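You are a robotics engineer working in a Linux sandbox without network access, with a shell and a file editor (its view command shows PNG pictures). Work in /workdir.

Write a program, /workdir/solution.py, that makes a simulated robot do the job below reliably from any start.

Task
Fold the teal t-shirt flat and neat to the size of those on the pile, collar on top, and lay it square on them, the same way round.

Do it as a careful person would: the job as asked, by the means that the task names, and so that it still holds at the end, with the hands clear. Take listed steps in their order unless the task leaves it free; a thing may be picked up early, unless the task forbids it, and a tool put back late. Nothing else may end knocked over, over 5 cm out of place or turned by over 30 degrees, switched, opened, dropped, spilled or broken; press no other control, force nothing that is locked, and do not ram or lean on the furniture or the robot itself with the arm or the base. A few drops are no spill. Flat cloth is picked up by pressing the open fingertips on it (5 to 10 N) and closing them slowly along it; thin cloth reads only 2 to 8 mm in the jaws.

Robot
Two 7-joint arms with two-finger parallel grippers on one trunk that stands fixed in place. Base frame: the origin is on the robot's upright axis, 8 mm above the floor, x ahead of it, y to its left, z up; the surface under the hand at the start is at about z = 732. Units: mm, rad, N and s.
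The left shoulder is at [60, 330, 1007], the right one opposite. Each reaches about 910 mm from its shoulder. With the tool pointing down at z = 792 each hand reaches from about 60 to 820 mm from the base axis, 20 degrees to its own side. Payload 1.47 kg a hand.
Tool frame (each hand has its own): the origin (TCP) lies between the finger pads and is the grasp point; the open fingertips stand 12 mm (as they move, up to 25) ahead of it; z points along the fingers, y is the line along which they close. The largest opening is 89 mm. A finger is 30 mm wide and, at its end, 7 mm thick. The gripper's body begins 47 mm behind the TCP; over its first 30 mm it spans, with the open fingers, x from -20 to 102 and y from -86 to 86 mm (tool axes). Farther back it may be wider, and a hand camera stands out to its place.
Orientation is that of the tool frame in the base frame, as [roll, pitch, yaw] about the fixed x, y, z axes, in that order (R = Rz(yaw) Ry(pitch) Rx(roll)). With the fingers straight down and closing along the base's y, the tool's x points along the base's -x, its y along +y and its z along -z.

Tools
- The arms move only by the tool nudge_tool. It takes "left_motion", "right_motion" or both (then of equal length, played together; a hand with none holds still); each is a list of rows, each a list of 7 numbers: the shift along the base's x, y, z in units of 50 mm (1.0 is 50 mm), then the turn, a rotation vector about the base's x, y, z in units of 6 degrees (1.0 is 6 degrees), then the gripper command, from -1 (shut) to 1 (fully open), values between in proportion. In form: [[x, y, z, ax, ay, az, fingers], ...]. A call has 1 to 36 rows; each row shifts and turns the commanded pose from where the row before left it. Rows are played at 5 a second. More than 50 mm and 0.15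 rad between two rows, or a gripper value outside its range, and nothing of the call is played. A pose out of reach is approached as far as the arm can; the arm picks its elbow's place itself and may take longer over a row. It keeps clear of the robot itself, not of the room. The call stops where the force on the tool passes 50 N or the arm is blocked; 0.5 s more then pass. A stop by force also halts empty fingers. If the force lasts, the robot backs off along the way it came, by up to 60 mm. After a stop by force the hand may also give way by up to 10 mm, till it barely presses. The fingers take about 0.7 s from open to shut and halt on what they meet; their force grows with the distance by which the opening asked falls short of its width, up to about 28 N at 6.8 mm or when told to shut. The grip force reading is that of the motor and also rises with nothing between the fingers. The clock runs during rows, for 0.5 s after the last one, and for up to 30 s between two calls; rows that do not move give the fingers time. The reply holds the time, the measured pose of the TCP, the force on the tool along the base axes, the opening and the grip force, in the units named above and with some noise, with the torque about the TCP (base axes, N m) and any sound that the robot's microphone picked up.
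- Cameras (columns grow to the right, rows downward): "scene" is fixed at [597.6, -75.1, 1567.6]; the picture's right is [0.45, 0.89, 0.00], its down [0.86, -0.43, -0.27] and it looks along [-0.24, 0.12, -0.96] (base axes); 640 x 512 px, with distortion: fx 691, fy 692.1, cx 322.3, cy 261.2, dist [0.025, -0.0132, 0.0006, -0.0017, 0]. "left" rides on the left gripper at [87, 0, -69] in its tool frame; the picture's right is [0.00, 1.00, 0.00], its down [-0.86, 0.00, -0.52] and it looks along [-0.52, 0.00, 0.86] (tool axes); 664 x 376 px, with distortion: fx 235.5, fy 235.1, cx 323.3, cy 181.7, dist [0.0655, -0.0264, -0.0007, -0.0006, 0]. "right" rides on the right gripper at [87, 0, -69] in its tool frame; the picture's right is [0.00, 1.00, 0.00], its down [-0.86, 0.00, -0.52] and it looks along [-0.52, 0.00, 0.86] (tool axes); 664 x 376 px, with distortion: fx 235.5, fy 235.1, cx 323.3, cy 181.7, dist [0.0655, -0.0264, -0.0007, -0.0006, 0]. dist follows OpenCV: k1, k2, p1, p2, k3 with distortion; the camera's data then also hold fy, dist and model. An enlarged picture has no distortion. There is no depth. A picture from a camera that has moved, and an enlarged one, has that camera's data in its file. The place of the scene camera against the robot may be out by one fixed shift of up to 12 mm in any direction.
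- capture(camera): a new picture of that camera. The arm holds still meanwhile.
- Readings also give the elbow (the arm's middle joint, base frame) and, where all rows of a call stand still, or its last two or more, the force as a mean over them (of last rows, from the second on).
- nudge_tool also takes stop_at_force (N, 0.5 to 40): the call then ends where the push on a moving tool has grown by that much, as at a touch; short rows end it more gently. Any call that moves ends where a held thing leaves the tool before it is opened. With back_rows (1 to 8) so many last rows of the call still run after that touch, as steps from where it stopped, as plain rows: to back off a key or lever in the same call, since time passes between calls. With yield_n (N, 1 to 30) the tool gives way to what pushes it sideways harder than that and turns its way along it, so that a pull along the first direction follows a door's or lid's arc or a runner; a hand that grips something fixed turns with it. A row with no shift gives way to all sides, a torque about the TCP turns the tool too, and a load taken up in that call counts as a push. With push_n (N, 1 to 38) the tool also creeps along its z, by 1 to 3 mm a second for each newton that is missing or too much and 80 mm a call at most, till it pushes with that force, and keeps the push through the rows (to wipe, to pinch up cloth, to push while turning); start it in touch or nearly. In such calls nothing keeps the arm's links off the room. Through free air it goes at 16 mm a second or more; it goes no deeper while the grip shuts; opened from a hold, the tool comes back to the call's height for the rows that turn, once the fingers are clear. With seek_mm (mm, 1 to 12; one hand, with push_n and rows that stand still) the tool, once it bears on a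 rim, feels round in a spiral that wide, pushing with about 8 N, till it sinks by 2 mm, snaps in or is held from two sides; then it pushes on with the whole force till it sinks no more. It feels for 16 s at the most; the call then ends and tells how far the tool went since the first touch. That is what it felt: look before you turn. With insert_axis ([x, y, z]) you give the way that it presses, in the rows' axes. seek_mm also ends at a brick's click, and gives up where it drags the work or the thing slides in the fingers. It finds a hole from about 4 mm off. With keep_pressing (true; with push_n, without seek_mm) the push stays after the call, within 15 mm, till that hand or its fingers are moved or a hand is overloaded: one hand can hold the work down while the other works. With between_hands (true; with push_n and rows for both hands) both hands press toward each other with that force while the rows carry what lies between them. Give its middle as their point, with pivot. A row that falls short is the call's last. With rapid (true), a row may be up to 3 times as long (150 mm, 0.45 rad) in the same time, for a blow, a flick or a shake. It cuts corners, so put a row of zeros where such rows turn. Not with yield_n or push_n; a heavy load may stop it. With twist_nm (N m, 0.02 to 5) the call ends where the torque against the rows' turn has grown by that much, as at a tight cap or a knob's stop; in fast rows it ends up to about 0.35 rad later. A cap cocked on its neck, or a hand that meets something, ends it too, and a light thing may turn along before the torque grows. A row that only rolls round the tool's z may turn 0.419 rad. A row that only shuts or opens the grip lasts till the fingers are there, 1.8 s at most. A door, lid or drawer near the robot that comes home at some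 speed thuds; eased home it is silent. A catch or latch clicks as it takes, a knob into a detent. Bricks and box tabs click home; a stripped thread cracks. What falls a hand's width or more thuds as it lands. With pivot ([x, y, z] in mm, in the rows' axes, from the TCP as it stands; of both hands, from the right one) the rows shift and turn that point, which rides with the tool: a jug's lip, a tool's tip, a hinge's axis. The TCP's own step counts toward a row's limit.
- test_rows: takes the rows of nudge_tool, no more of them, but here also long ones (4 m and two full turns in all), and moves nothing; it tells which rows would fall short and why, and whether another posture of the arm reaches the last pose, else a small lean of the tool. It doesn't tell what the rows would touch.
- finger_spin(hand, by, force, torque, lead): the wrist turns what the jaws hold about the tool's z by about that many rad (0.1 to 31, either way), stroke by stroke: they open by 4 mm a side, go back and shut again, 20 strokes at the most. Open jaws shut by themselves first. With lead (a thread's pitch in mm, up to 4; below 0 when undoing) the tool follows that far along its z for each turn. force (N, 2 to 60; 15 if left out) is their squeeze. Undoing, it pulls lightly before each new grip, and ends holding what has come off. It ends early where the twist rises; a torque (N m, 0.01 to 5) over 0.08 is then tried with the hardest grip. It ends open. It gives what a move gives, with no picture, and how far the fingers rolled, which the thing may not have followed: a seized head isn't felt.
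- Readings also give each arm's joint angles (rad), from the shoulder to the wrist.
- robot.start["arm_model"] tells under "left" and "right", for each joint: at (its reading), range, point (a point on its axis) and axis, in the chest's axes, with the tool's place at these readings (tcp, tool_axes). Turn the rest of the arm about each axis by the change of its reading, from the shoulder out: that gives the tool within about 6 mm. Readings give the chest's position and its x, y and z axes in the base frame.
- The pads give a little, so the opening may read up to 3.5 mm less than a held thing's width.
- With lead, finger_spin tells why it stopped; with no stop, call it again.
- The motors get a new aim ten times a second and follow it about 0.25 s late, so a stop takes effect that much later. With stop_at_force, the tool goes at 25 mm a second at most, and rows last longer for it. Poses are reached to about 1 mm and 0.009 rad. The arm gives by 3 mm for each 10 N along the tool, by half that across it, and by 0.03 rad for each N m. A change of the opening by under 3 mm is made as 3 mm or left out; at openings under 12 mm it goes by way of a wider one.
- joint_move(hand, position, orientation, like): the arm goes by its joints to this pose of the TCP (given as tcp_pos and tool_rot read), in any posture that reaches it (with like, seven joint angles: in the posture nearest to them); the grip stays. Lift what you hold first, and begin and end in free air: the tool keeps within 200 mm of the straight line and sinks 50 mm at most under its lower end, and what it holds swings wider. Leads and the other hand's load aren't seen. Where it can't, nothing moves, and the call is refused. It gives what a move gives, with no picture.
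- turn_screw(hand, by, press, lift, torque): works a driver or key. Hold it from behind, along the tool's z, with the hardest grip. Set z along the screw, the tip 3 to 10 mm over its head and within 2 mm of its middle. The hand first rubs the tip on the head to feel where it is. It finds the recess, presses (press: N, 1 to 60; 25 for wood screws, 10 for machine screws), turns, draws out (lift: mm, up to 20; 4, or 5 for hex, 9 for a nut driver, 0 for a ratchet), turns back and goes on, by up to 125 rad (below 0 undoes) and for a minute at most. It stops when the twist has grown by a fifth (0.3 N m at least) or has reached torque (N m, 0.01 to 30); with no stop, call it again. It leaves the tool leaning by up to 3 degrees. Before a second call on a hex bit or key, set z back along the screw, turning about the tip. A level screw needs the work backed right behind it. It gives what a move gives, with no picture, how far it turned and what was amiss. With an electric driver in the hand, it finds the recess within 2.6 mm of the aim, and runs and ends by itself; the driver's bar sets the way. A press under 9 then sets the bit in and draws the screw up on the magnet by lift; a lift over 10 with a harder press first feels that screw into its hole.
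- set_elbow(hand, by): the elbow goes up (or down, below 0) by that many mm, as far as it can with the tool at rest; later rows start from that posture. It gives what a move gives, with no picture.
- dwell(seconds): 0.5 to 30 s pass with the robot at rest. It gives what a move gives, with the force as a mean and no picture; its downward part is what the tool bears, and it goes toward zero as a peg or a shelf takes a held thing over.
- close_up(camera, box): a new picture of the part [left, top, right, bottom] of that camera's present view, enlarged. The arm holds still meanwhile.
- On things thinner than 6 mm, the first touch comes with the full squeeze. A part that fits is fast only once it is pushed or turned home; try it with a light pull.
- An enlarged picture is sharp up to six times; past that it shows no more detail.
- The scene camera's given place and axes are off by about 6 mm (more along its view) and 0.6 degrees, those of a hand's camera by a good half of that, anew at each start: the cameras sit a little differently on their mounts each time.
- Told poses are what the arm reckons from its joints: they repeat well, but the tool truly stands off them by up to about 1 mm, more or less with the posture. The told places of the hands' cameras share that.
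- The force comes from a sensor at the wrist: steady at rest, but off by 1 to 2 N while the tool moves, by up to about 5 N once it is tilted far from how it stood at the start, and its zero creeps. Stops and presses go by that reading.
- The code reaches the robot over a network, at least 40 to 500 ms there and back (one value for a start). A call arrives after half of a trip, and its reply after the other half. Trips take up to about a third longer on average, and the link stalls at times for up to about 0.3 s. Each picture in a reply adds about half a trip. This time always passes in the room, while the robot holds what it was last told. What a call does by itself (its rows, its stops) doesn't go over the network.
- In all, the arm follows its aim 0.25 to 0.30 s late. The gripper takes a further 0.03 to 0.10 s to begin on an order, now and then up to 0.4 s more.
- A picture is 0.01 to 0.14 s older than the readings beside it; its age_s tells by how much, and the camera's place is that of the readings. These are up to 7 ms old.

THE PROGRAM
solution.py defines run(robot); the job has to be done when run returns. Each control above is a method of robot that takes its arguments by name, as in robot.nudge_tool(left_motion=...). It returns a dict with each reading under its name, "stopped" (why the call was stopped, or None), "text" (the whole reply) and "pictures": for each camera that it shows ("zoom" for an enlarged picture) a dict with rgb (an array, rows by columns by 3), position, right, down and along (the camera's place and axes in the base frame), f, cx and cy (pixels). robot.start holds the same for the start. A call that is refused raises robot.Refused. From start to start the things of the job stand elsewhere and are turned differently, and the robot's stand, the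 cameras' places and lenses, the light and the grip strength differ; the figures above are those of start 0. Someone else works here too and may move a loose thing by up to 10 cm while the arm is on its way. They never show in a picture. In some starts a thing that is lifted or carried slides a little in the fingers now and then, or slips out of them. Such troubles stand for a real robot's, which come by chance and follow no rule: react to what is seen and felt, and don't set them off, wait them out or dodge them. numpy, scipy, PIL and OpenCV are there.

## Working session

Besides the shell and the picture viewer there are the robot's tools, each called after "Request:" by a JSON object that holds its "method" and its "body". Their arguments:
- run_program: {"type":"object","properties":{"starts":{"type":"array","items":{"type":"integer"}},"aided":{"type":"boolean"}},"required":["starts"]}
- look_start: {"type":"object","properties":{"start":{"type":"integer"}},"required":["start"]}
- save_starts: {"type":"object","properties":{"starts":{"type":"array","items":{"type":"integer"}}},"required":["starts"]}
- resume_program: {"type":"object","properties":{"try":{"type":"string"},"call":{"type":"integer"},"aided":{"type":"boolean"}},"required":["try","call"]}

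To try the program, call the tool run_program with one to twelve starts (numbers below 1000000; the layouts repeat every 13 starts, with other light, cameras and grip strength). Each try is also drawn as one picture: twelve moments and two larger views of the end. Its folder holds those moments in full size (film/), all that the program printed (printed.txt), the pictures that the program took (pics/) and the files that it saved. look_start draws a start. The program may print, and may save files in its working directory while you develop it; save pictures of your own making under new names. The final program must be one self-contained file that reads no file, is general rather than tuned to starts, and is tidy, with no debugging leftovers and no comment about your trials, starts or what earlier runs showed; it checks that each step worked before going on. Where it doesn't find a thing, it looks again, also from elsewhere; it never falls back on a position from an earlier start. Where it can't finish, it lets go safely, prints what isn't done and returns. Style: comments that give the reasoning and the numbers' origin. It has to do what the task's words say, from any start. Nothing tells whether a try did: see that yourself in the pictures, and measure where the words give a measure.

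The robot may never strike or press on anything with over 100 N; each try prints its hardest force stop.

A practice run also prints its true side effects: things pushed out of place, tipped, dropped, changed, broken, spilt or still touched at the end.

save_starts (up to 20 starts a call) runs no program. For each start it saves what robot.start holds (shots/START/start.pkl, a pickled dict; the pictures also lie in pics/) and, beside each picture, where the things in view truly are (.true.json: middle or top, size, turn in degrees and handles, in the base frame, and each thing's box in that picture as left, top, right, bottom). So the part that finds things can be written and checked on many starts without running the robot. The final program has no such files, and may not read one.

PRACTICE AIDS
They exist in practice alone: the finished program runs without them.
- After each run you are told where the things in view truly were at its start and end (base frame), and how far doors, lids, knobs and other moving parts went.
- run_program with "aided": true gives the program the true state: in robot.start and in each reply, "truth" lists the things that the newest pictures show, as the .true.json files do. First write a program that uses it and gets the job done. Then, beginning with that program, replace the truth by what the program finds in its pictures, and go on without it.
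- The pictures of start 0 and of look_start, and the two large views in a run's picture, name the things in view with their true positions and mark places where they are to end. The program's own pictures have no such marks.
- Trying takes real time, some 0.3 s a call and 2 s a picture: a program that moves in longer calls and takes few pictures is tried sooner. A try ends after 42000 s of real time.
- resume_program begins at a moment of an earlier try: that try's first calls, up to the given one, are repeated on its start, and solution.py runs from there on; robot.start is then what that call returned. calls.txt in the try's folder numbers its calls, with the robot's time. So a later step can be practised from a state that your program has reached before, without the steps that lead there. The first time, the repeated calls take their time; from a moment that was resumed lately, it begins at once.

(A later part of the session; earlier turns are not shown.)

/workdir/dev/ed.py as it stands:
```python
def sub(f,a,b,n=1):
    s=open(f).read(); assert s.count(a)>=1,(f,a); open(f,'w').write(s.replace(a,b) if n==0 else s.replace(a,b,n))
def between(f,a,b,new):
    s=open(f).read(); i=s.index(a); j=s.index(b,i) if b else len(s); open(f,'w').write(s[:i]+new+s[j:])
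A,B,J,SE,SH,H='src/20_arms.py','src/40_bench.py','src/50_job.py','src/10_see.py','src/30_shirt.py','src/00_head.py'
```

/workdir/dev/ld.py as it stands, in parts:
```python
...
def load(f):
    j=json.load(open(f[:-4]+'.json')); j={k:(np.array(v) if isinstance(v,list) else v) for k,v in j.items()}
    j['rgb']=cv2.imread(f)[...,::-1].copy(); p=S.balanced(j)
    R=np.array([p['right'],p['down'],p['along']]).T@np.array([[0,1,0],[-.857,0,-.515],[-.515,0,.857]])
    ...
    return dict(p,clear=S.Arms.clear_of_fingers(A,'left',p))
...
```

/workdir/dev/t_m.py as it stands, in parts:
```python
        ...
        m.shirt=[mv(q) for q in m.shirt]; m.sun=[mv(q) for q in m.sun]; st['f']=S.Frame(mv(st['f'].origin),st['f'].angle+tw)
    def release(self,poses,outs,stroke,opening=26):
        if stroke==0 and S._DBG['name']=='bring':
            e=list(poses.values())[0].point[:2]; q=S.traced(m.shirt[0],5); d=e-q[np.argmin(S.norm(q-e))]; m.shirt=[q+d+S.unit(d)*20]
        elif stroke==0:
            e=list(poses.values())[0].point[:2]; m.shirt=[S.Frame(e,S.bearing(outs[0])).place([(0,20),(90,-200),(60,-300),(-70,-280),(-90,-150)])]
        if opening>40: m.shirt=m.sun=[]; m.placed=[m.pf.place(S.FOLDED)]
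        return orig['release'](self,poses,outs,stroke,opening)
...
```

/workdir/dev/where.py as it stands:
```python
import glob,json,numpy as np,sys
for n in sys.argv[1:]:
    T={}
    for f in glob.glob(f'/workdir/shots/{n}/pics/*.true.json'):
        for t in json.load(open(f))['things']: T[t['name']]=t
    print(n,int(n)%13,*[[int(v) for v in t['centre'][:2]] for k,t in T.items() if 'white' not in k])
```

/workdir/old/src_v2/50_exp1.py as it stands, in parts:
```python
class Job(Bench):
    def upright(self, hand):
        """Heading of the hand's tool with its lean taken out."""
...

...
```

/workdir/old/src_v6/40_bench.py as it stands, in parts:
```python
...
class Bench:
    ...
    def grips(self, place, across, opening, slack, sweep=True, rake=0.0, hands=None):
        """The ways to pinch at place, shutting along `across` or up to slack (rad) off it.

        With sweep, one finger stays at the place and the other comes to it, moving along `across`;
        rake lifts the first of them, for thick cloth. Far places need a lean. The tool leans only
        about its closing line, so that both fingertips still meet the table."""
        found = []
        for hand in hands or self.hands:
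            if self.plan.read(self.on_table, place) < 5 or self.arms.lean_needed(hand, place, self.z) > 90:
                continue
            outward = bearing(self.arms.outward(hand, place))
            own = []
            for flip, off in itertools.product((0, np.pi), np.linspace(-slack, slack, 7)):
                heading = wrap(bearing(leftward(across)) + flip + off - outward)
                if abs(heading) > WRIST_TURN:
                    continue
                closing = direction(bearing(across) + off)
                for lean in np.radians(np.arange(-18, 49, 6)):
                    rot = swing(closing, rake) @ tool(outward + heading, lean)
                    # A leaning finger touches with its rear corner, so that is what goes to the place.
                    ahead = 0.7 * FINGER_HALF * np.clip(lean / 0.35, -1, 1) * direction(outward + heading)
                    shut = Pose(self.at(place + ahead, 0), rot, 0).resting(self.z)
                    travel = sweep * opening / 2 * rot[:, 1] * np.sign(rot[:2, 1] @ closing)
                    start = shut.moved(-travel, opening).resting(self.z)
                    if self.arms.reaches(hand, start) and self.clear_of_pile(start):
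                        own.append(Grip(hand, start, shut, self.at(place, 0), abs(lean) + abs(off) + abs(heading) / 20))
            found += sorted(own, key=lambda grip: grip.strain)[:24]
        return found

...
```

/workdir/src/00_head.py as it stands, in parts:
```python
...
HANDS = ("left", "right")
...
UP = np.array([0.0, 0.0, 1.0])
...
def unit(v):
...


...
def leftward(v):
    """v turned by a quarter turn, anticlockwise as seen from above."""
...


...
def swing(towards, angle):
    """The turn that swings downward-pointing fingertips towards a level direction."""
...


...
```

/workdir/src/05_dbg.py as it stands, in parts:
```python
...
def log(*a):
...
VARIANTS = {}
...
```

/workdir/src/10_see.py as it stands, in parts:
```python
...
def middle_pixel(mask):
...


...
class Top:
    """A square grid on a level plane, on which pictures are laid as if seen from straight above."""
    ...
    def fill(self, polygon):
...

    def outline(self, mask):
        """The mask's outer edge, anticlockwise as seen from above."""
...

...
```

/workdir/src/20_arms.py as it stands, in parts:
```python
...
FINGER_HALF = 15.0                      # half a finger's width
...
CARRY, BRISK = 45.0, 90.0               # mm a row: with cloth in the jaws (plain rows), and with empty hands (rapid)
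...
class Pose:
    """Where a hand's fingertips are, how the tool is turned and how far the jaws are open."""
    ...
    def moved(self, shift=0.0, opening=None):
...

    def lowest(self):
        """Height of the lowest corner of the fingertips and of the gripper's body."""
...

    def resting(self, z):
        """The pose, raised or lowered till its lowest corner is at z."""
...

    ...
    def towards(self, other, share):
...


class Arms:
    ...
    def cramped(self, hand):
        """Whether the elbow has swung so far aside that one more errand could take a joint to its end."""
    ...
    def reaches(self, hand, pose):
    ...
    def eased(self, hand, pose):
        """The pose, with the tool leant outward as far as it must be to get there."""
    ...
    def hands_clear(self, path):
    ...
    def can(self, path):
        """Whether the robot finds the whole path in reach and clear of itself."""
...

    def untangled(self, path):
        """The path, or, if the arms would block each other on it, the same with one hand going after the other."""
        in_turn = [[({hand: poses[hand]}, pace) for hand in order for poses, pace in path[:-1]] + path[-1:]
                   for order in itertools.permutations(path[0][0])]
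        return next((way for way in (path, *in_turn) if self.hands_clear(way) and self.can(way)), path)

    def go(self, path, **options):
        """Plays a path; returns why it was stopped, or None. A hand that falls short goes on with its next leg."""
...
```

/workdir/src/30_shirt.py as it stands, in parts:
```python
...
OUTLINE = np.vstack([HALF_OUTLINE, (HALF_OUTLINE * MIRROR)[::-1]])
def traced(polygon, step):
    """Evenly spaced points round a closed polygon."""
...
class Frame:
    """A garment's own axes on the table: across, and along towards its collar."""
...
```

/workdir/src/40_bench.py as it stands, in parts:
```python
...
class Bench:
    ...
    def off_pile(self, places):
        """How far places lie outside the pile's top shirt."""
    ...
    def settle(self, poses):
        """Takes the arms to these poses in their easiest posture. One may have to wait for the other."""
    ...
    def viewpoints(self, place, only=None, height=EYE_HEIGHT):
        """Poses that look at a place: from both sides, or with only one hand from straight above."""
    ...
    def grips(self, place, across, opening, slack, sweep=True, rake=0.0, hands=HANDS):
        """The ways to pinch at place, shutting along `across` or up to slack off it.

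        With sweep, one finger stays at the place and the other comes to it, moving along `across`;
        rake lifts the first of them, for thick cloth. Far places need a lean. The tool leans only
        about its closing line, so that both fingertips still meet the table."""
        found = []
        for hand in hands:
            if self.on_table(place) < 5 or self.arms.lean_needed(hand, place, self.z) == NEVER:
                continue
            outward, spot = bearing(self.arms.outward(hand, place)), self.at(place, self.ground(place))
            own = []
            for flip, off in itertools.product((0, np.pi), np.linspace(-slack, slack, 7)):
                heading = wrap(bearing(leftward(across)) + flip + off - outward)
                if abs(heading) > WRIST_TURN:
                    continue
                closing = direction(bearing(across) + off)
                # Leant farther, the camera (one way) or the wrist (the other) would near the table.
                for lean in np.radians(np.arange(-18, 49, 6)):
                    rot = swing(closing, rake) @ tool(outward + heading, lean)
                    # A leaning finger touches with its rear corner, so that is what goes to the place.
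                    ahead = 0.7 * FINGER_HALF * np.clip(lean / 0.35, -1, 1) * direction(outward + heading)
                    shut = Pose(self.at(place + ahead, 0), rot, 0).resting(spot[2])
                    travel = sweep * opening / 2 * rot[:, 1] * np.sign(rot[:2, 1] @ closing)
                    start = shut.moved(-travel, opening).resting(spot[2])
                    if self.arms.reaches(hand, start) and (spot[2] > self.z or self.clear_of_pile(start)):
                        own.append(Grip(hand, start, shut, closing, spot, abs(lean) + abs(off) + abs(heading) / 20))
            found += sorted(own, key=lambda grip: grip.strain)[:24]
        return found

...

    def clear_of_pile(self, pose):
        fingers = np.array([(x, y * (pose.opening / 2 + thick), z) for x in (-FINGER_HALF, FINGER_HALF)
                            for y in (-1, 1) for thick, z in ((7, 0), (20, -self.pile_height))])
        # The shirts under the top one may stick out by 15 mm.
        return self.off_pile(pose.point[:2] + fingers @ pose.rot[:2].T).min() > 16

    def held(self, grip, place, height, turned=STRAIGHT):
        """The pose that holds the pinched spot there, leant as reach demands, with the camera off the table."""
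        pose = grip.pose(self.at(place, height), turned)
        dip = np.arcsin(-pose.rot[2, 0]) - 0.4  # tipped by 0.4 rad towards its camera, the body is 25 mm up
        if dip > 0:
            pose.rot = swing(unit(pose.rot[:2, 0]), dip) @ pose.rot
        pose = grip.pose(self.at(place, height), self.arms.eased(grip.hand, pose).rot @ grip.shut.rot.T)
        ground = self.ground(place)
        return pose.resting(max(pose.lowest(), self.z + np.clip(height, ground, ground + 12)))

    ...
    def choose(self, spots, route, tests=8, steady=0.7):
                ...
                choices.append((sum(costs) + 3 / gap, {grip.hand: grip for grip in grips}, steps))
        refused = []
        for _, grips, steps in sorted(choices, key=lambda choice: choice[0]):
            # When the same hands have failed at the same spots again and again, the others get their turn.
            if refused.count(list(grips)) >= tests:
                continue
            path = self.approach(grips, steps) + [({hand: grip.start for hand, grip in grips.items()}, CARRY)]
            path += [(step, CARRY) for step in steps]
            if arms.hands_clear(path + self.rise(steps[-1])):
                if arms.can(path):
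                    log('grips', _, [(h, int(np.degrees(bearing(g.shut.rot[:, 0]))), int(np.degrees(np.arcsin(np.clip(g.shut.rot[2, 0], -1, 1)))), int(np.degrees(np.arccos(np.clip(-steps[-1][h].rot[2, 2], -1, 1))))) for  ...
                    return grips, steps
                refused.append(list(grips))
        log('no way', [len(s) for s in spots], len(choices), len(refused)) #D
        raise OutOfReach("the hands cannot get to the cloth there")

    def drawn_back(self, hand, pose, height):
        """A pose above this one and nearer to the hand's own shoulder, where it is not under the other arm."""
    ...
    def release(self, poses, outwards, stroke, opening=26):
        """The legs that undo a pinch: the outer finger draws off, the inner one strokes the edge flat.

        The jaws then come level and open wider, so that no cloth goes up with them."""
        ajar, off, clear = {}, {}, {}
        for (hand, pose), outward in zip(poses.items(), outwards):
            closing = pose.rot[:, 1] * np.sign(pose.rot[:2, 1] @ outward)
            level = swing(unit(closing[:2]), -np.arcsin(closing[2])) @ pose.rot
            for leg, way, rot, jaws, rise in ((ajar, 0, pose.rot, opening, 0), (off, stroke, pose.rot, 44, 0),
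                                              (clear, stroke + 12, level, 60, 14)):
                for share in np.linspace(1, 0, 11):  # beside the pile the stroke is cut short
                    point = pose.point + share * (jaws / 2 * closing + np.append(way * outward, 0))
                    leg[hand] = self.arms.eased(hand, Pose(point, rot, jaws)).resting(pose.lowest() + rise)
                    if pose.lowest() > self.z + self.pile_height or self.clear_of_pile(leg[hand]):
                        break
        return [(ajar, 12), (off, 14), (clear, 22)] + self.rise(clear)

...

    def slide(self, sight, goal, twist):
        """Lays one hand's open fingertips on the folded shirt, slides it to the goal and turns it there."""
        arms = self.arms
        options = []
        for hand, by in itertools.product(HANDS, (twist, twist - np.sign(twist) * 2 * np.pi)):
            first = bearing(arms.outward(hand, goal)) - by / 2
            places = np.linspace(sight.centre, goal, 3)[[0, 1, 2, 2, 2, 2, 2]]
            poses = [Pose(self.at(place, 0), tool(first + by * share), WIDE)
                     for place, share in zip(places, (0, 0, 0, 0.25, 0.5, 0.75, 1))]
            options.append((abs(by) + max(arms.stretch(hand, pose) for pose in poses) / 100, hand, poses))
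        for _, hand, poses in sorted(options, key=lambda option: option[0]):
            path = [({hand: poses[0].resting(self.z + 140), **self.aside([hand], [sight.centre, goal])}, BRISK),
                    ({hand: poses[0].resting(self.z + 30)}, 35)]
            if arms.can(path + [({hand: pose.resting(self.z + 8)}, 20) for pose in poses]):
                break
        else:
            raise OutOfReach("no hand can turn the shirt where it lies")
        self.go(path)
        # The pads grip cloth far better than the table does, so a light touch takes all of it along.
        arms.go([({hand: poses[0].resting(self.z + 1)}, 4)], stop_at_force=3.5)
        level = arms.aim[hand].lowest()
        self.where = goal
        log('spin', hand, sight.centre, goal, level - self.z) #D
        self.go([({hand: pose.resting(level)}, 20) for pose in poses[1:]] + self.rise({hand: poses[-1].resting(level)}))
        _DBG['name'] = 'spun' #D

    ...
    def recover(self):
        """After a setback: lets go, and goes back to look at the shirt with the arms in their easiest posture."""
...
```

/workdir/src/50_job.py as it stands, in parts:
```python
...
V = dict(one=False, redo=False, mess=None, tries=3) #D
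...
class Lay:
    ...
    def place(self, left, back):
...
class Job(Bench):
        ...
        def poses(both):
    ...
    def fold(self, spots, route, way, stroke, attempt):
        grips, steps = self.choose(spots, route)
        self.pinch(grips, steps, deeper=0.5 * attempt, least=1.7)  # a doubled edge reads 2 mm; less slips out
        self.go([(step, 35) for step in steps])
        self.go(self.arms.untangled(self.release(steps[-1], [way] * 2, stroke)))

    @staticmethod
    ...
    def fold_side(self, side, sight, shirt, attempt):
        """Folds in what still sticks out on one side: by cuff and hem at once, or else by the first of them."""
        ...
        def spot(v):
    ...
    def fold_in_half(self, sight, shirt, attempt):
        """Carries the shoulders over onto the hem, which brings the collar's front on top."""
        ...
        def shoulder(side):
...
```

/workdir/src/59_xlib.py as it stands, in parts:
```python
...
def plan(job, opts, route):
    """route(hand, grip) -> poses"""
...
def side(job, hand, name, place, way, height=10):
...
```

```bash
cd /workdir && cp -r src old/src_v12 && python3 - <<'P'
import sys; sys.path.insert(0,'dev')
from ed import *
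between(A,'    def untangled','    def go(','')
sub(B,'''if self.arms.reaches(hand, start) and (spot[2] > self.z or self.clear_of_pile(start)):''','''if self.arms.reaches(hand, start) and self.clear_of_pile(start):''')
between(B,'    def clear_of_pile','    def held','''    def clear_of_pile(self, pose):
        """Whether the fingers are over the pile, or beside it and the 15 mm by which its lower shirts stick out."""
        fingers = np.array([(x, y * (pose.opening / 2 + thick), z) for x in (-FINGER_HALF, FINGER_HALF)
                            for y in (-1, 1) for thick, z in ((7, 0), (20, -self.pile_height))])
        return (pose.lowest() > self.z + self.pile_height - 1
                or self.off_pile(pose.point[:2] + fingers @ pose.rot[:2].T).min() > 16)

    def spares_pile(self, steps):
        return all(self.clear_of_pile(a[hand].towards(b[hand], share))
                   for a, b in zip(steps, steps[1:]) for hand in a for share in (0.33, 0.66, 1))

''')
sub(B,'''            if arms.hands_clear(path + self.rise(steps[-1])):''','''            if arms.hands_clear(path + self.rise(steps[-1])) and self.spares_pile(steps):''')
between(B,'    def release(','    def slide','''    def release(self, poses, outwards, stroke, opening=26, tipped=()):
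        """The legs that undo a pinch: the outer finger draws off, the inner one strokes the edge flat.

        The jaws then open wider and, but for the tipped hands, come level, so that no cloth goes up with them."""
        ajar, off, clear = {}, {}, {}
        for (hand, pose), outward in zip(poses.items(), outwards):
            closing = pose.rot[:, 1] * np.sign(pose.rot[:2, 1] @ outward)
            level = swing(unit(closing[:2]), -np.arcsin(closing[2]) * (hand not in tipped)) @ pose.rot
            for leg, way, rot, jaws, rise in ((ajar, 0, pose.rot, opening, 0), (off, stroke, pose.rot, 44, 0),
                                              (clear, stroke + 12, level, 60, 14)):
                for share in np.linspace(1, 0, 11):  # beside the pile the stroke is cut short
                    point = pose.point + share * (jaws / 2 * closing + np.append(way * outward, 0))
                    leg[hand] = self.arms.eased(hand, Pose(point, rot, jaws)).resting(pose.lowest() + rise)
                    if self.clear_of_pile(leg[hand].moved(-rise * UP)):
                        break
        return [(ajar, 12), (off, 14), (clear, 22)] + self.rise(clear)

    def rise(self, poses):
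        """The legs from the cloth back to where the hands see it: up along the fingers, then each to its own side."""
        above, back = {}, {}
        for hand, pose in poses.items():
            above[hand] = self.arms.eased(hand, pose.moved(45 * np.append(-pose.rot[:2, 2], 1)))
            aside = np.sign(self.arms.shoulder[hand][1]) * leftward(self.arms.outward(hand, pose.point))
            back[hand] = self.drawn_back(hand, above[hand].moved(np.append(40 * aside, 0)), 60)
        return [(above, 26), (back, BRISK), (self.viewpoints(self.where), BRISK)]

''')
sub(J,'''        self.go(self.arms.untangled(self.release(steps[-1], [way] * 2, stroke)))
''','''        # A hand that works under the other arm may have no room to come upright.
        exits = [self.release(steps[-1], [way] * 2, stroke, tipped=hands) for hands in ((), *zip(HANDS), HANDS)]
        self.go(next((path for path in exits if self.arms.hands_clear(path) and self.arms.can(path)), exits[-1]))
''')
P
cat src/30_shirt.py; cat dev/t_m.py dev/m.sh; cat dev/build.sh
```

```text
# ------------------------------------------------------------------ the shirt

# The cut of this t-shirt, measured lying flat: across from its middle line, and along from the hem to the collar.
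HEM, ARMPIT, CUFF_LOW, CUFF_TOP, SHOULDER, NECK = np.array(
    [(155, 0), (156, 250), (195, 245), (240, 322), (145, 384), (47, 427)], float)
HALF_OUTLINE = np.array([HEM, ARMPIT, CUFF_LOW, CUFF_TOP, SHOULDER, NECK, (20, 414)])
MIRROR = np.array([-1.0, 1.0])
OUTLINE = np.vstack([HALF_OUTLINE, (HALF_OUTLINE * MIRROR)[::-1]])


def traced(polygon, step):
    """Evenly spaced points round a closed polygon."""
    ring = np.vstack([polygon, polygon[:1]])
    way = np.append(0, np.cumsum(norm(np.diff(ring, axis=0))))
    marks = np.arange(0, way[-1], step)
    return np.stack([np.interp(marks, way, ring[:, k]) for k in (0, 1)], -1)


TRACE = traced(OUTLINE, 8)
BODY_TRACE = TRACE[(TRACE[:, 1] >= SHOULDER[1]) | (TRACE[:, 1] < 220)]  # the sleeves lie too variously to count

# A folded shirt, as measured on the pile, about its middle. The hem lies level with the shoulders' corners.
WIDTH, LENGTH = 188.0, 229.0
COLLAR = 78.0  # the collar's seams lie within this distance of the middle between its tips
CORNER = np.array([WIDTH / 2, np.interp(WIDTH / 2, (NECK[0], SHOULDER[0]), (NECK[1], SHOULDER[1]))])
HALF_FOLDED = np.array([(WIDTH / 2, NECK[1] - LENGTH), CORNER, *HALF_OUTLINE[-2:]]) - (0, NECK[1] - LENGTH / 2)
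FOLDED = np.vstack([HALF_FOLDED, (HALF_FOLDED * MIRROR)[::-1]])
FLAT_AREA, FOLDED_AREA = (cv2.contourArea(np.float32(shape)) for shape in (OUTLINE, FOLDED))
PRINT_AREA = 3000.0  # the yellow print on the chest, by which the front is known

# What counts as neat: 25 mm on the size, of which a pixel is kept back, and 15 mm for what sticks out.
SIZE_LIMIT, JUT_LIMIT = 23.0, 15.0


class Frame:
    """A garment's own axes on the table: across, and along towards its collar."""

    def __init__(self, origin, angle):
        self.origin, self.angle = np.asarray(origin, float), angle
        self.along = direction(angle)
        self.across = -leftward(self.along)

    def way(self, own):
        return np.asarray(own) @ np.array([self.across, self.along])

    def place(self, own):
        return self.origin + self.way(own)

    def own(self, place):
        return (np.asarray(place) - self.origin) @ np.array([self.across, self.along]).T


def fit_outline(edge, model, frames):
    """Slides the model's points onto an edge from several first guesses: the best frame and its mean miss."""
    tree = cKDTree(edge)

    def slid(frame, limits):
        for limit in limits:  # points that miss by more than this hardly count: their cloth is tucked away
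            miss, index = tree.query(frame.place(model))
            weight = 1 / (1 + (miss / limit) ** 2) ** 2
            own, seen = (np.average(points, 0, weight) for points in (model, edge[index]))
            m = ((model - own) * weight[:, None]).T @ (edge[index] - seen)
            angle = np.arctan2(m[0, 1] - m[1, 0], m[0, 0] + m[1, 1]) + np.pi / 2
            frame = Frame(seen - Frame((0, 0), angle).way(own), angle)
        return frame, np.minimum(tree.query(frame.place(model))[0], 30).mean()

    best, _ = min((slid(frame, (60, 60, 40, 40, 25, 25, 15, 15)) for frame in frames), key=lambda result: result[1])
    return slid(best, np.linspace(30, 10, 40))


def fit_folded(edge, angles):
    """The frame of a folded shirt with this outline, and the mean miss of its shape.

    The outline is first scaled to the model's area, since a lens is known to 2 or 3 % only."""
    centre = edge.mean(0)
    scale = np.sqrt(FOLDED_AREA / cv2.contourArea(np.float32(edge)))
    return fit_outline(centre + scale * (edge - centre), traced(FOLDED, 5), [Frame(centre, a) for a in angles])


def coloured(rgb):
    """Pixels of a strong colour (over 40 % saturation, and not in deep shade) other than teal."""
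    hsv = cv2.cvtColor(cv2.GaussianBlur(rgb, (3, 3), 0.7), cv2.COLOR_RGB2HSV)
    return (hsv[..., 1] > 105) & (hsv[..., 2] > 70) & (tealness(rgb) < TEAL / 2)


def cloth_score(rgb):
    """Like tealness, but the chest print counts as cloth too. Also marks the print."""
    score = tealness(rgb)
    teal = opened(score > TEAL, 1)
    within = np.zeros(score.shape, np.uint8)
    if teal.any():
        cv2.fillConvexPoly(within, cv2.convexHull(np.argwhere(teal & largest(grown(teal, 3)))[:, ::-1]), 1)
    red, green, blue = cv2.split(cv2.GaussianBlur(rgb, (3, 3), 0.7).astype(np.float32))
    # Yellow, and its blend with teal, lacks blue; the orange of the pile also lacks green.
    yellow = np.where((within > 0) & (green > 0.76 * red), (green - blue) / (green + 8), 0)
    burnt_out = green > 215  # there the print pales
    return np.maximum(score, yellow), (yellow > np.where(burnt_out, 0.15, 0.4)) & (red > 0.9 * green)


def shadow_lines(rgb, cloth):
    """By what share plain teal cloth is darker than that within 1 cm, on a grid of 2 mm."""
    plain = ~grown(~cloth | (tealness(rgb) < 0.33), 2)
    shade = np.log(rgb[..., 1:].mean(2, dtype=np.float32) + 8)
    near, round_about = (cv2.GaussianBlur(shade * plain, (0, 0), sigma)
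                         / (cv2.GaussianBlur(np.float32(plain), (0, 0), sigma) + 1e-6) for sigma in (1, 5))
    return (round_about - near) * plain


class Sight:
    """The shirt as seen from above: what one picture shows as cloth and no other as bare."""

    def __init__(self, pictures, centre, z):
        self.top = top = Top(centre, 450, 2.0)  # a hand camera's pixel covers 2 mm from half a metre
        score = np.full((top.size, top.size), np.inf, np.float32)
        printed, self.shadow = np.zeros(score.shape, bool), np.zeros(score.shape)
        for picture in pictures:
            layers = np.dstack([*cloth_score(picture["rgb"]), picture["clear"]])
            cloth, colour, clear = cv2.split(top.lay(picture, z, layers.astype(np.float32))[0])
            score = np.where(clear > 0.99, np.minimum(score, cloth), score)
            printed |= colour > 0.5
            self.shadow = np.maximum(self.shadow, shadow_lines(top.lay(picture, z, picture["rgb"])[0], clear > 0.99))
        unseen = np.isinf(score)
        self.mask = ndimage.binary_fill_holes(largest(opened((score > TEAL) & ~unseen, 1)))
        self.area = top.area(self.mask)
        if self.area < FOLDED_AREA / 13:  # no heap is as small as that
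            raise Setback("the shirt is not in view")
        self.print_area = top.area(printed & ~grown(~self.mask, 3))
        self.edge = top.outline(self.mask)
        self.centre = top.point(middle_pixel(self.mask))
        self.whole = (grown(self.mask, 2) & unseen).sum() < 15  # at most 15 mm of its edge are hidden
        self.rgb = np.zeros((top.size, top.size, 3), np.uint8) #D
        for p in pictures: #D
            rgb, clear = top.lay(p, z, p['rgb'], p['clear'].astype(np.float32)); self.rgb[clear > 0.99] = rgb[clear > 0.99] #D

    def inward(self, place):
        """From a place on the edge towards the cloth that a pinch there would gather."""
        cloth = self.top.xy[self.mask]
        return unit(cloth[norm(cloth - place) < 35].mean(0) - place)

    def edge_along(self, place, way):
        """Where a line from a place on the cloth leaves it."""
        line = place + np.arange(0, 300)[:, None] * unit(way)
        return line[np.argmin(self.top.read(self.mask, line))]

    def reach(self, frame, way, low, high):
        """How far the outline reaches along one of the frame's axes, between two marks on the other."""
        own = frame.own(self.edge)
        other = own @ np.abs(way[::-1])
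        return np.max(own[(other >= low) & (other <= high)] @ way, initial=-np.inf)

    def creases(self, margin):
        """Where folds and edges cast shadows, this far inside the outline. The knit's mottle stays under 8 %."""
        return (self.shadow > 0.08) & (self.top.depth(self.mask) > margin)

    def tips(self):
        """The corners of the outline, sharpest first."""
        # On a straight edge cloth fills half of a disc round a place; at a corner of 160 degrees, 44 %.
        kernel = disc(30 / self.top.pitch).astype(np.float32)
        share = self.top.read(cv2.filter2D(self.mask.astype(np.float32), -1, kernel / kernel.sum()), self.edge)
        found = []
        for k in np.argsort(share):
            if share[k] < 0.44 and all(norm(self.edge[k] - place) > 45 for place in found):
                found.append(self.edge[k])
        return found

    def neck(self):
        """The neck's frame, if the outline shows it: a shallow notch between two tips, on a line of symmetry."""
        hull = np.sort(cv2.convexHull(self.edge.astype(np.float32), returnPoints=False)[:, 0])
        best, neck = 0.835, None  # about the hollow of a shoulder, up to 83 % of a flat shirt mirrors onto itself
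        for i, j in zip(hull, np.roll(hull, -1)):
            a, b = self.edge[[i, j]]
            half = norm(b - a) / 2
            # The neck lies about 210 mm from the cloth's centre, the armpits' notches nearer.
            if not 0.7 < half / NECK[0] < 1.3 or norm((a + b) / 2 - self.centre) < 178:
                continue
            chord = Frame((a + b) / 2, bearing(leftward(a - b)))
            notch = chord.own(np.roll(self.edge, -i, 0)[:(j - i) % len(self.edge)])
            depth = -notch[np.abs(notch[:, 0]) < 15, 1].mean()
            # The notch is 13 mm deep, and 40 mm from the tips flat shoulders have fallen away by 18 mm.
            falls = [-self.reach(chord, (0, 1), u - 5, u + 5) for u in (half + 40, -half - 40)]
            axis = Frame(chord.origin, bearing(chord.origin - self.centre))
            symmetry = self.top.read(self.mask, axis.place(axis.own(self.top.xy[self.mask]) * MIRROR)).mean()
            if 4 < depth < 28 and 2 < min(falls) and max(falls) < 45 and symmetry > best:
                best, neck = symmetry, axis
        return neck

    def beside(self, neck, distance):
        """The places on the outline at this distance either side of the neck."""
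        edge = np.roll(self.edge, -np.argmin(norm(self.edge - neck.origin)), 0)
        return edge[norm(edge - neck.origin) > distance][[0, -1]]


import sys; sys.path.insert(0,'/workdir/dev'); from mock import *
J=S.Job; orig={k:getattr(J,k) for k in ('spread','fold','release','slide')}
for n in map(int,sys.argv[1:]):
    m=Mock(n); st=dict(k=0)
    def spread(self,spots,depth,lays,give,run,heap=False):
        r=orig['spread'](self,spots,depth,lays,give,run,heap); l=[x for x in lays if x.along is r][0]; st['k']+=1
        if st['k']==1: o=np.minimum(S.OUTLINE,(999,310)); m.shirt=[l.place(o[:,0],310-o[:,1])]
        elif depth>420: m.shirt=[l.place(*(np.minimum(S.traced(S.OUTLINE,4),(200,999))*(0.93,1)-(0,20)).T)]; st['f']=S.Frame(l.place(0,-20),S.bearing(l.along))
        else: o=S.traced(S.OUTLINE,4); m.shirt=[l.place(o[:,0],depth-15-o[:,1])]; st['f']=S.Frame(l.place(0,depth-15),S.bearing(-l.along))
        return r
    def fold(self,spots,route,way,stroke,attempt):
        import inspect; draw=inspect.getclosurevars(route).nonlocals.get('draw',0)
        r=orig['fold'](self,spots,route,way,stroke,attempt); f=st['f']; d=way@f.across; st.setdefault('lim',[-999,999])
        if abs(d)>0.7:
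            st['lim'][int(d<0)]=-88*np.sign(d); m.shirt=[f.place(np.clip(S.traced(S.OUTLINE,5),(st['lim'][0],-9),(st['lim'][1],999)))]
        else: m.shirt=[S.Frame(f.place((0,80+draw)),f.angle+np.pi).place(S.FOLDED)]; m.sun=[f.place((0,120+draw))+S.direction(np.arange(9)*.7)*30]
        return r
    def spin(self,sight,goal,tw):
        orig['slide'](self,sight,goal,tw); R=S.turn(S.UP,tw)[:2,:2]; mv=lambda p:self.where+(p-sight.centre)@R.T
        m.shirt=[mv(q) for q in m.shirt]; m.sun=[mv(q) for q in m.sun]; st['f']=S.Frame(mv(st['f'].origin),st['f'].angle+tw)
    def release(self,poses,outs,stroke,opening=26):
        if stroke==0 and S._DBG['name']=='bring':
            e=list(poses.values())[0].point[:2]; q=S.traced(m.shirt[0],5); d=e-q[np.argmin(S.norm(q-e))]; m.shirt=[q+d+S.unit(d)*20]
        elif stroke==0:
            e=list(poses.values())[0].point[:2]; m.shirt=[S.Frame(e,S.bearing(outs[0])).place([(0,20),(90,-200),(60,-300),(-70,-280),(-90,-150)])]
        if opening>40: m.shirt=m.sun=[]; m.placed=[m.pf.place(S.FOLDED)]
        return orig['release'](self,poses,outs,stroke,opening)
    J.spread,J.fold,J.release,J.slide=spread,fold,release,spin; S.V.update(eval(os.environ.get('V','{}'))); S.log('START',n); S._DBG['name']='heap'; S.run(m)
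bash /workdir/dev/b3.sh; for s in "$@"; do (mkdir -p /tmp/m/$s; cd /tmp/m/$s; rm -f *; OMP_NUM_THREADS=1 python3 /workdir/dev/t_m.py $s) & done; wait
#!/bin/bash
cd /workdir; cat "${@/#/src/}" > solution.py; python3 -m py_compile solution.py && wc -l solution.py
```

```bash
cd /workdir && python3 - <<'P'
import sys; sys.path.insert(0,'dev')
from ed import *
sub(B,"self.clear_of_pile(leg[hand].moved(-rise * UP))","self.clear_of_pile(leg[hand])")
sub('dev/t_m.py','def release(self,poses,outs,stroke,opening=26):','def release(self,poses,outs,stroke,opening=26,**k):')
sub('dev/t_m.py',"(self,poses,outs,stroke,opening)","(self,poses,outs,stroke,opening,**k)")
import pickle,glob,numpy as np
fr={}
for f in sorted(glob.glob('runs/0[34][319]_*/s*.pkl')):
    s=pickle.load(open(f,'rb'))
    if s.get('shirt'): fr[(round(s['shirt'][0][0]),round(s['shirt'][0][1]),round(s['shirt'][1],2))]=f.split('/')[1]
for k,v in fr.items(): print(k,v,end='; ')
print(len(fr))
P
python3 dev/where.py 2 15 67 80 132 145 171; cat dev/variants.py; cat dev/mock.py | head -70
```

```text
(371, 50, -0.01) 033_start200; (331, 131, -0.02) 033_start201; (360, 83, -0.01) 033_start202; (423, 15, 0.04) 033_start204; (408, -8, -0.19) 033_start205; (382, -59, -0.16) 033_start205; (379, -62, -0.18) 033_start205; (314, 267, -0.03) 033_start206; (687, 340, 3.57) 033_start206; (689, 331, 3.55) 033_start206; (397, -7, 0.0) 033_start207; (398, 81, -0.17) 033_start208; (379, 27, 0.02) 033_start209; (269, 3, -0.03) 033_start211; (671, -1, 3.09) 033_start211; (679, 10, 3.18) 033_start211; (400, 107, -0.03) 039_start212; (366, 63, -0.02) 039_start213; (324, 163, -0.0) 039_start214; (377, 146, -0.11) 039_start215; (418, 135, 0.02) 039_start216; (418, 74, -0.04) 039_start217; (373, 269, -0.16) 039_start218; (294, 268, 0.03)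 039_start219; (402, 69, -0.07) 039_start220; (394, 42, 0.02) 039_start220; (295, -22, 0.01) 039_start221; (369, 74, 0.03) 039_start222; (417, 126, -0.02) 041_start112; (336, 59, 0.01) 041_start113; (332, -40, -0.03) 041_start119; (418, 119, 0.01) 041_start125; (697, -92, 1.8) 041_start125; (420, 61, 0.01) 041_start126; (496, -448, 0.69) 041_start127; (480, -458, 0.67) 041_start140; (817, -215, 3.73) 041_start140; (782, -215, 3.83) 041_start140; (424, 9, -0.15) 041_start153; (845, -41, 3.12) 041_start153; (436, 26, -0.21) 041_start153; (472, -431, 0.64) 041_start166; (820, -178, 3.85) 041_start166; (488, -459, 0.7) 041_start166; (492, -457, 0.71) 041_start192; (822, -173, 3.85) 041_start23; (491, -469, 0.75) 041_start23; (483, -461, 0.69) 041_start23; (434, -45, -0.04) 041_start36; (850, -29, 3.15) 041_start36; (859, -32, 3.14) 041_start36; 51
2 2 [324, -821]
15 2 [324, -821]
67 2 [324, -821]
80 2 [324, -821]
132 2 [324, -821]
145 2 [324, -821]
171 2 [324, -821]
import pickle,sys
def add(starts,variants):
    d={round(10*pickle.load(open(f'/workdir/shots/{s}/start.pkl','rb'))['pictures']['scene']['position'][0]):v for s,v in zip(starts,variants)}
    assert len(d)==len(starts)
    s=open('/workdir/solution.py').read().replace('VARIANTS = {}','VARIANTS = '+repr(d)); open('/workdir/solution.py','w').write(s)
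"""A stand-in robot without physics, to catch slips of the pen before a real try."""
import sys,pickle,json,os,numpy as np,cv2
from scipy.spatial.transform import Rotation as Rot
sys.path.insert(0,'/workdir'); import solution as S
TABLE={0:((660,0),-7),1:((660,-50),3),2:((320,-855),-91),3:((505,-70),-1),4:((690,-20),4),5:((640,-70),4),6:((565,20),4),7:((640,-130),-1),8:((770,-70),1),9:((625,-50),-2),10:((700,-200),-7),11:((585,70),2),12:((680,-25),-3),13:((520,-290),-7),23:((718,-478),-52),49:((718,-478),-52),22:((725,-52),-2),28:((640,-70),-1)}
class Mock:
    class Refused(Exception): pass
    def __init__(s,n):
        s.start=pickle.load(open(f'/workdir/shots/{n}/start.pkl','rb')); s.st={k:v for k,v in s.start.items() if k not in('pictures','arm_model')}
        T={}
        for c in ('scene','left','right'):
            for o in json.load(open(f'/workdir/shots/{n}/pics/000_{c}.true.json'))['things']: T[o['name']]=o
        t=T['teal t-shirt']; s.z=t['neck'][2]-2; s.truth=dict(t); s.shirt=[np.array(t['corners'])[:,:2]]
        p=T.get('folded orange t-shirt',dict(centre=[-50,-720],yaw=-190)); s.pf=S.Frame(p['centre'][:2],np.radians(p['yaw']+90))
        s.pile=s.pf.place(np.array([(-94,-114),(94,-114),(94,94),(48,114),(25,98),(-25,98),(-48,114),(-94,94)]))
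        c,a=TABLE[n if n in TABLE else n%13]; s.table=S.Frame(c,np.radians(a)).place(np.array([(-600,-340),(600,-340),(600,340),(-600,340)]))
        s.st['text']=''
    def nudge_tool(s,**k):
        s.st=dict(s.st,stopped=None)
        L={len(k[h+'_motion']) for h in S.HANDS if h+'_motion' in k}; assert len(L)==1 and 1<=max(L)<=36
        for i in range(max(L)):
            s.st['time']+=0.2
            for h in S.HANDS:
                if h+'_motion' not in k: continue
                r=np.array(k[h+'_motion'][i]); m=3 if k.get('rapid') else 1
                assert np.linalg.norm(r[:3])<=m and np.radians(np.linalg.norm(r[3:6])*6)<=0.15*m and abs(r[6])<=1,r
                s.st[h+'_tcp_pos']=list(s.st[h+'_tcp_pos']+r[:3]*50); R=Rot.from_rotvec(np.radians(r[3:6]*6))*Rot.from_euler('xyz',s.st[h+'_tool_rot'])
                s.st[h+'_tool_rot']=list(R.as_euler('xyz')); s.st[h+'_gripper_width']=max(6.5,(r[6]+1)*44.5)
                low=S.Pose(s.st[h+'_tcp_pos']+R.as_matrix()@S.TIP,R.as_matrix(),s.st[h+'_gripper_width']).lowest()
                zz=s.z+43*(np.linalg.norm(s.st[h+'_tcp_pos'][:2]-s.pf.origin)<80)
                if low<zz and 'stop_at_force' in k:
                    s.st[h+'_tcp_pos'][2]+=zz-low; s.st['stopped']=f'stopped ({h} hand)'; return s.st
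                assert low>s.z-5,(h,low,s.z)
        return s.st
    def joint_move(s,hand,position,orientation,like): s.st=dict(s.st,**{hand+'_tcp_pos':position,hand+'_tool_rot':orientation}); return s.st
    def test_rows(s,**k): return dict(text='every row is in reach')
    def capture(s,camera,name=None):
        p=dict(s.start['pictures'][camera])
        if camera!='scene':
            R=Rot.from_euler('xyz',s.st[camera+'_tool_rot']).as_matrix()
            p.update(position=s.st[camera+'_tcp_pos']+R@S.LENS,right=R@[0,1,0],down=R@[-.856,0,-.517],along=R@[-.517,0,.856])
        im=np.full(p['rgb'].shape,(70,60,50),np.uint8)
        for poly,z,col in [(s.table,0,(170,170,170))]+[(q,4,(45,125,110)) for q in s.shirt]+[(q,4,(230,220,80)) for q in getattr(s,'sun',[])]+[(s.pile*0.96+0.04*s.pile.mean(0),32,(230,130,50))]+[(q,55,(45,125,110)) for q in getattr(s,'placed',[])]+[(q*0.3+0.7*q.mean(0),56,(230,220,80)) for q in getattr(s,'placed',[])]:
            q=S.traced(poly,8); px=S.project(p,np.c_[q,np.full(len(q),s.z+z)]); px=px[px[:,0]>-5000]
            if len(px)>2: cv2.fillPoly(im,[np.rint(px*8).astype(np.int32)],col,cv2.LINE_AA,3)
        p['rgb']=im; return dict(s.st,pictures={name or camera:p},truth=[s.truth])
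    def close_up(s,camera,box): return s.capture(camera,'zoom')
```

```bash
cd /workdir && cat > src/81_dry.py <<'P'


FRAMES = [(434,-45,-.04),(424,9,-.15),(420,61,.01),(332,-40,-.03),(402,69,-.07),(436,26,-.21),(850,-29,3.15),(845,-41,3.12),(687,340,3.57),
          (671,-1,3.09),(371,50,0),(331,131,0),(423,15,.04),(314,267,0),(397,-7,0),(398,81,-.17),(269,3,0),(400,107,-.03),
          (373,269,-.16),(418,135,.02),(295,-22,0),(382,-59,-.16),(760,80,3.14),(740,130,3.2),(366,63,0),(377,146,-.11),(394,42,.02)]
class Fake(Sight):
    def __init__(self, poly):
        self.top = top = Top(poly.mean(0), 450, 2.0); self.mask = top.fill(poly); self.edge = top.outline(self.mask)
        self.centre = top.point(middle_pixel(self.mask))
class Dry(Job):
    def pinch(self, grips, steps, **k):
        Job.pinch(self, grips, steps, least=-5)
def run(robot):
    V.update(VARIANTS.get(round(10 * robot.start['pictures']['scene']['position'][0]), {})); log('variant', V)
    self = Dry(robot); self.z = 765; self.arms.floor = self.z + 110; self.where = np.array([550., 0])
    self.plan = plan = Top(self.where, 900, 5.0); self.table_map = self.pile_map = np.full((plan.size,) * 2, 500.)
    for x, y, a in FRAMES[V['k']::9]:
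        shirt = Frame((x, y), a); lim = [-999, 999]
        for side in (1, -1, 0):
            sight = Fake(shirt.place(np.clip(traced(OUTLINE, 5), (lim[0], -9), (lim[1], 999)))); self.where = sight.centre
            views = self.viewpoints(self.where); self.arms.go([(views, BRISK)])
            self.settle({h: p for h, p in views.items() if side == 1 or self.arms.cramped(h)})
            log('FRAME', x, y, a, side)
            try:
                if side: self.fold_side(side, sight, shirt, 0); lim[side > 0] = 94 * side
                else: self.fold_in_half(sight, shirt, 0)
            except Setback as e:
                log('setback', e); self.recover()
P
cat > dev/bdry.sh <<'P'
cd /workdir; dev/build.sh 00_head.py 05_dbg.py 10_see.py 20_arms.py 30_shirt.py 40_bench.py 50_job.py 81_dry.py
python3 -c "import sys; sys.path.insert(0,'dev'); import variants; variants.add([2,15,67,80,132,145,171,210,223],[dict(k=k) for k in range(9)])"
P
ls shots | sort -n | tail -3; ls -d shots/210 shots/223
```

```text
184
192
197ls: cannot access 'shots/210': No such file or directory
ls: cannot access 'shots/223': No such file or directory
```

Request:
{"method": "save_starts", "body": {"starts": [210,223]}}

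```text
shots/210: start.pkl, pics/000_scene.true.json, pics/000_right.true.json, pics/000_left.true.json
shots/223: start.pkl, pics/000_scene.true.json, pics/000_right.true.json, pics/000_left.true.json
```

```bash
cd /workdir && bash dev/bdry.sh
```

```text
1846 solution.py
```

Request:
{"method": "run_program", "body": {"starts": [2,15,67,80,132,145,171,210,223], "aided": true}}

```text
start 2: the program ran to its end; ended at 169 s after 66 calls; force stops 0; side effects: none; picture: runs/043_start2/film.png
truly, at the start (base frame, mm): teal t-shirt middle [324.0, -821.0, 757.0], its own corners (two of the hem, then the upper outer ends) [[325.0, -840.0, 732.0], [365.0, -787.0, 733.0], [391.0, -753.0, 737.0], [281.0, -909.0, 732.0]], the middle of its top edge [431.0, -777.0, 733.0], 24% lying open
truly, at the end (base frame, mm): teal t-shirt middle [324.0, -821.0, 757.0], its own corners (two of the hem, then the upper outer ends) [[325.0, -840.0, 732.0], [365.0, -787.0, 733.0], [391.0, -753.0, 737.0], [281.0, -909.0, 732.0]], the middle of its top edge [431.0, -777.0, 733.0], 24% lying open

start 15: the program ran to its end; ended at 177 s after 78 calls; force stops 0; side effects: none; picture: runs/043_start15/film.png
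truly, at the start (base frame, mm): teal t-shirt middle [324.0, -821.0, 762.0], its own corners (two of the hem, then the upper outer ends) [[325.0, -840.0, 738.0], [365.0, -787.0, 738.0], [391.0, -753.0, 742.0], [281.0, -909.0, 737.0]], the middle of its top edge [431.0, -777.0, 738.0], 24% lying open
truly, at the end (base frame, mm): teal t-shirt middle [324.0, -821.0, 762.0], its own corners (two of the hem, then the upper outer ends) [[325.0, -840.0, 738.0], [365.0, -787.0, 738.0], [391.0, -753.0, 742.0], [281.0, -909.0, 737.0]], the middle of its top edge [431.0, -777.0, 738.0], 24% lying open

start 67: the program ran to its end; ended at 169 s after 69 calls; force stops 1, the hardest at 66 N; side effects: none; picture: runs/043_start67/film.png
truly, at the start (base frame, mm): teal t-shirt middle [324.0, -821.0, 761.0], its own corners (two of the hem, then the upper outer ends) [[325.0, -840.0, 736.0], [365.0, -787.0, 736.0], [391.0, -753.0, 740.0], [281.0, -909.0, 736.0]], the middle of its top edge [431.0, -777.0, 736.0], 24% lying open
truly, at the end (base frame, mm): teal t-shirt middle [324.0, -821.0, 761.0], its own corners (two of the hem, then the upper outer ends) [[325.0, -840.0, 736.0], [365.0, -787.0, 736.0], [391.0, -753.0, 740.0], [281.0, -909.0, 736.0]], the middle of its top edge [431.0, -777.0, 736.0], 24% lying open

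start 80: the program ran to its end; ended at 159 s after 61 calls; force stops 0; side effects: none; picture: runs/043_start80/film.png
truly, at the start (base frame, mm): teal t-shirt middle [324.0, -821.0, 756.0], its own corners (two of the hem, then the upper outer ends) [[325.0, -840.0, 732.0], [365.0, -787.0, 732.0], [391.0, -753.0, 736.0], [281.0, -909.0, 731.0]], the middle of its top edge [431.0, -777.0, 732.0], 24% lying open
truly, at the end (base frame, mm): teal t-shirt middle [324.0, -821.0, 756.0], its own corners (two of the hem, then the upper outer ends) [[325.0, -840.0, 732.0], [365.0, -787.0, 732.0], [391.0, -753.0, 736.0], [281.0, -909.0, 731.0]], the middle of its top edge [431.0, -777.0, 732.0], 24% lying open

start 132: the program ran to its end; ended at 183 s after 74 calls; force stops 0; side effects: pressed on house east wall with the arm or base; picture: runs/043_start132/film.png
truly, at the start (base frame, mm): teal t-shirt middle [324.0, -821.0, 758.0], its own corners (two of the hem, then the upper outer ends) [[325.0, -840.0, 733.0], [365.0, -787.0, 734.0], [391.0, -753.0, 738.0], [281.0, -909.0, 733.0]], the middle of its top edge [431.0, -777.0, 734.0], 24% lying open
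truly, at the end (base frame, mm): teal t-shirt middle [324.0, -821.0, 758.0], its own corners (two of the hem, then the upper outer ends) [[325.0, -840.0, 733.0], [365.0, -787.0, 734.0], [391.0, -753.0, 738.0], [281.0, -909.0, 733.0]], the middle of its top edge [431.0, -777.0, 734.0], 24% lying open

start 145: the program ran to its end; ended at 179 s after 71 calls; force stops 0; side effects: none; picture: runs/043_start145/film.png
truly, at the start (base frame, mm): teal t-shirt middle [324.0, -821.0, 762.0], its own corners (two of the hem, then the upper outer ends) [[325.0, -840.0, 738.0], [365.0, -787.0, 738.0], [391.0, -753.0, 742.0], [281.0, -909.0, 737.0]], the middle of its top edge [431.0, -777.0, 738.0], 24% lying open
truly, at the end (base frame, mm): teal t-shirt middle [324.0, -821.0, 762.0], its own corners (two of the hem, then the upper outer ends) [[325.0, -840.0, 738.0], [365.0, -787.0, 738.0], [391.0, -753.0, 742.0], [281.0, -909.0, 737.0]], the middle of its top edge [431.0, -777.0, 738.0], 24% lying open

start 171: the program ran to its end; ended at 168 s after 84 calls; force stops 0; side effects: none; picture: runs/043_start171/film.png
truly, at the start (base frame, mm): teal t-shirt middle [324.0, -821.0, 761.0], its own corners (two of the hem, then the upper outer ends) [[325.0, -840.0, 737.0], [365.0, -787.0, 737.0], [391.0, -753.0, 741.0], [281.0, -909.0, 736.0]], the middle of its top edge [431.0, -777.0, 737.0], 24% lying open
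truly, at the end (base frame, mm): teal t-shirt middle [324.0, -821.0, 761.0], its own corners (two of the hem, then the upper outer ends) [[325.0, -840.0, 737.0], [365.0, -787.0, 737.0], [391.0, -753.0, 741.0], [281.0, -909.0, 736.0]], the middle of its top edge [431.0, -777.0, 737.0], 24% lying open

start 210: the program ran to its end; ended at 169 s after 91 calls; force stops 0; side effects: none; picture: runs/043_start210/film.png
truly, at the start (base frame, mm): teal t-shirt middle [324.0, -821.0, 770.0], its own corners (two of the hem, then the upper outer ends) [[325.0, -840.0, 745.0], [365.0, -787.0, 745.0], [391.0, -753.0, 749.0], [281.0, -909.0, 745.0]], the middle of its top edge [431.0, -777.0, 746.0], 24% lying open
truly, at the end (base frame, mm): teal t-shirt middle [324.0, -821.0, 770.0], its own corners (two of the hem, then the upper outer ends) [[325.0, -840.0, 745.0], [365.0, -787.0, 745.0], [391.0, -753.0, 749.0], [281.0, -909.0, 745.0]], the middle of its top edge [431.0, -777.0, 746.0], 24% lying open

start 223: the program ran to its end; ended at 176 s after 68 calls; force stops 0; side effects: pressed on house east wall with the arm or base; picture: runs/043_start223/film.png
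truly, at the start (base frame, mm): teal t-shirt middle [324.0, -821.0, 758.0], its own corners (two of the hem, then the upper outer ends) [[324.0, -840.0, 734.0], [365.0, -787.0, 734.0], [390.0, -753.0, 738.0], [281.0, -910.0, 734.0]], the middle of its top edge [430.0, -777.0, 734.0], 24% lying open
truly, at the end (base frame, mm): teal t-shirt middle [324.0, -821.0, 758.0], its own corners (two of the hem, then the upper outer ends) [[324.0, -840.0, 734.0], [365.0, -787.0, 734.0], [390.0, -753.0, 738.0], [281.0, -910.0, 734.0]], the middle of its top edge [430.0, -777.0, 734.0], 24% lying open
```

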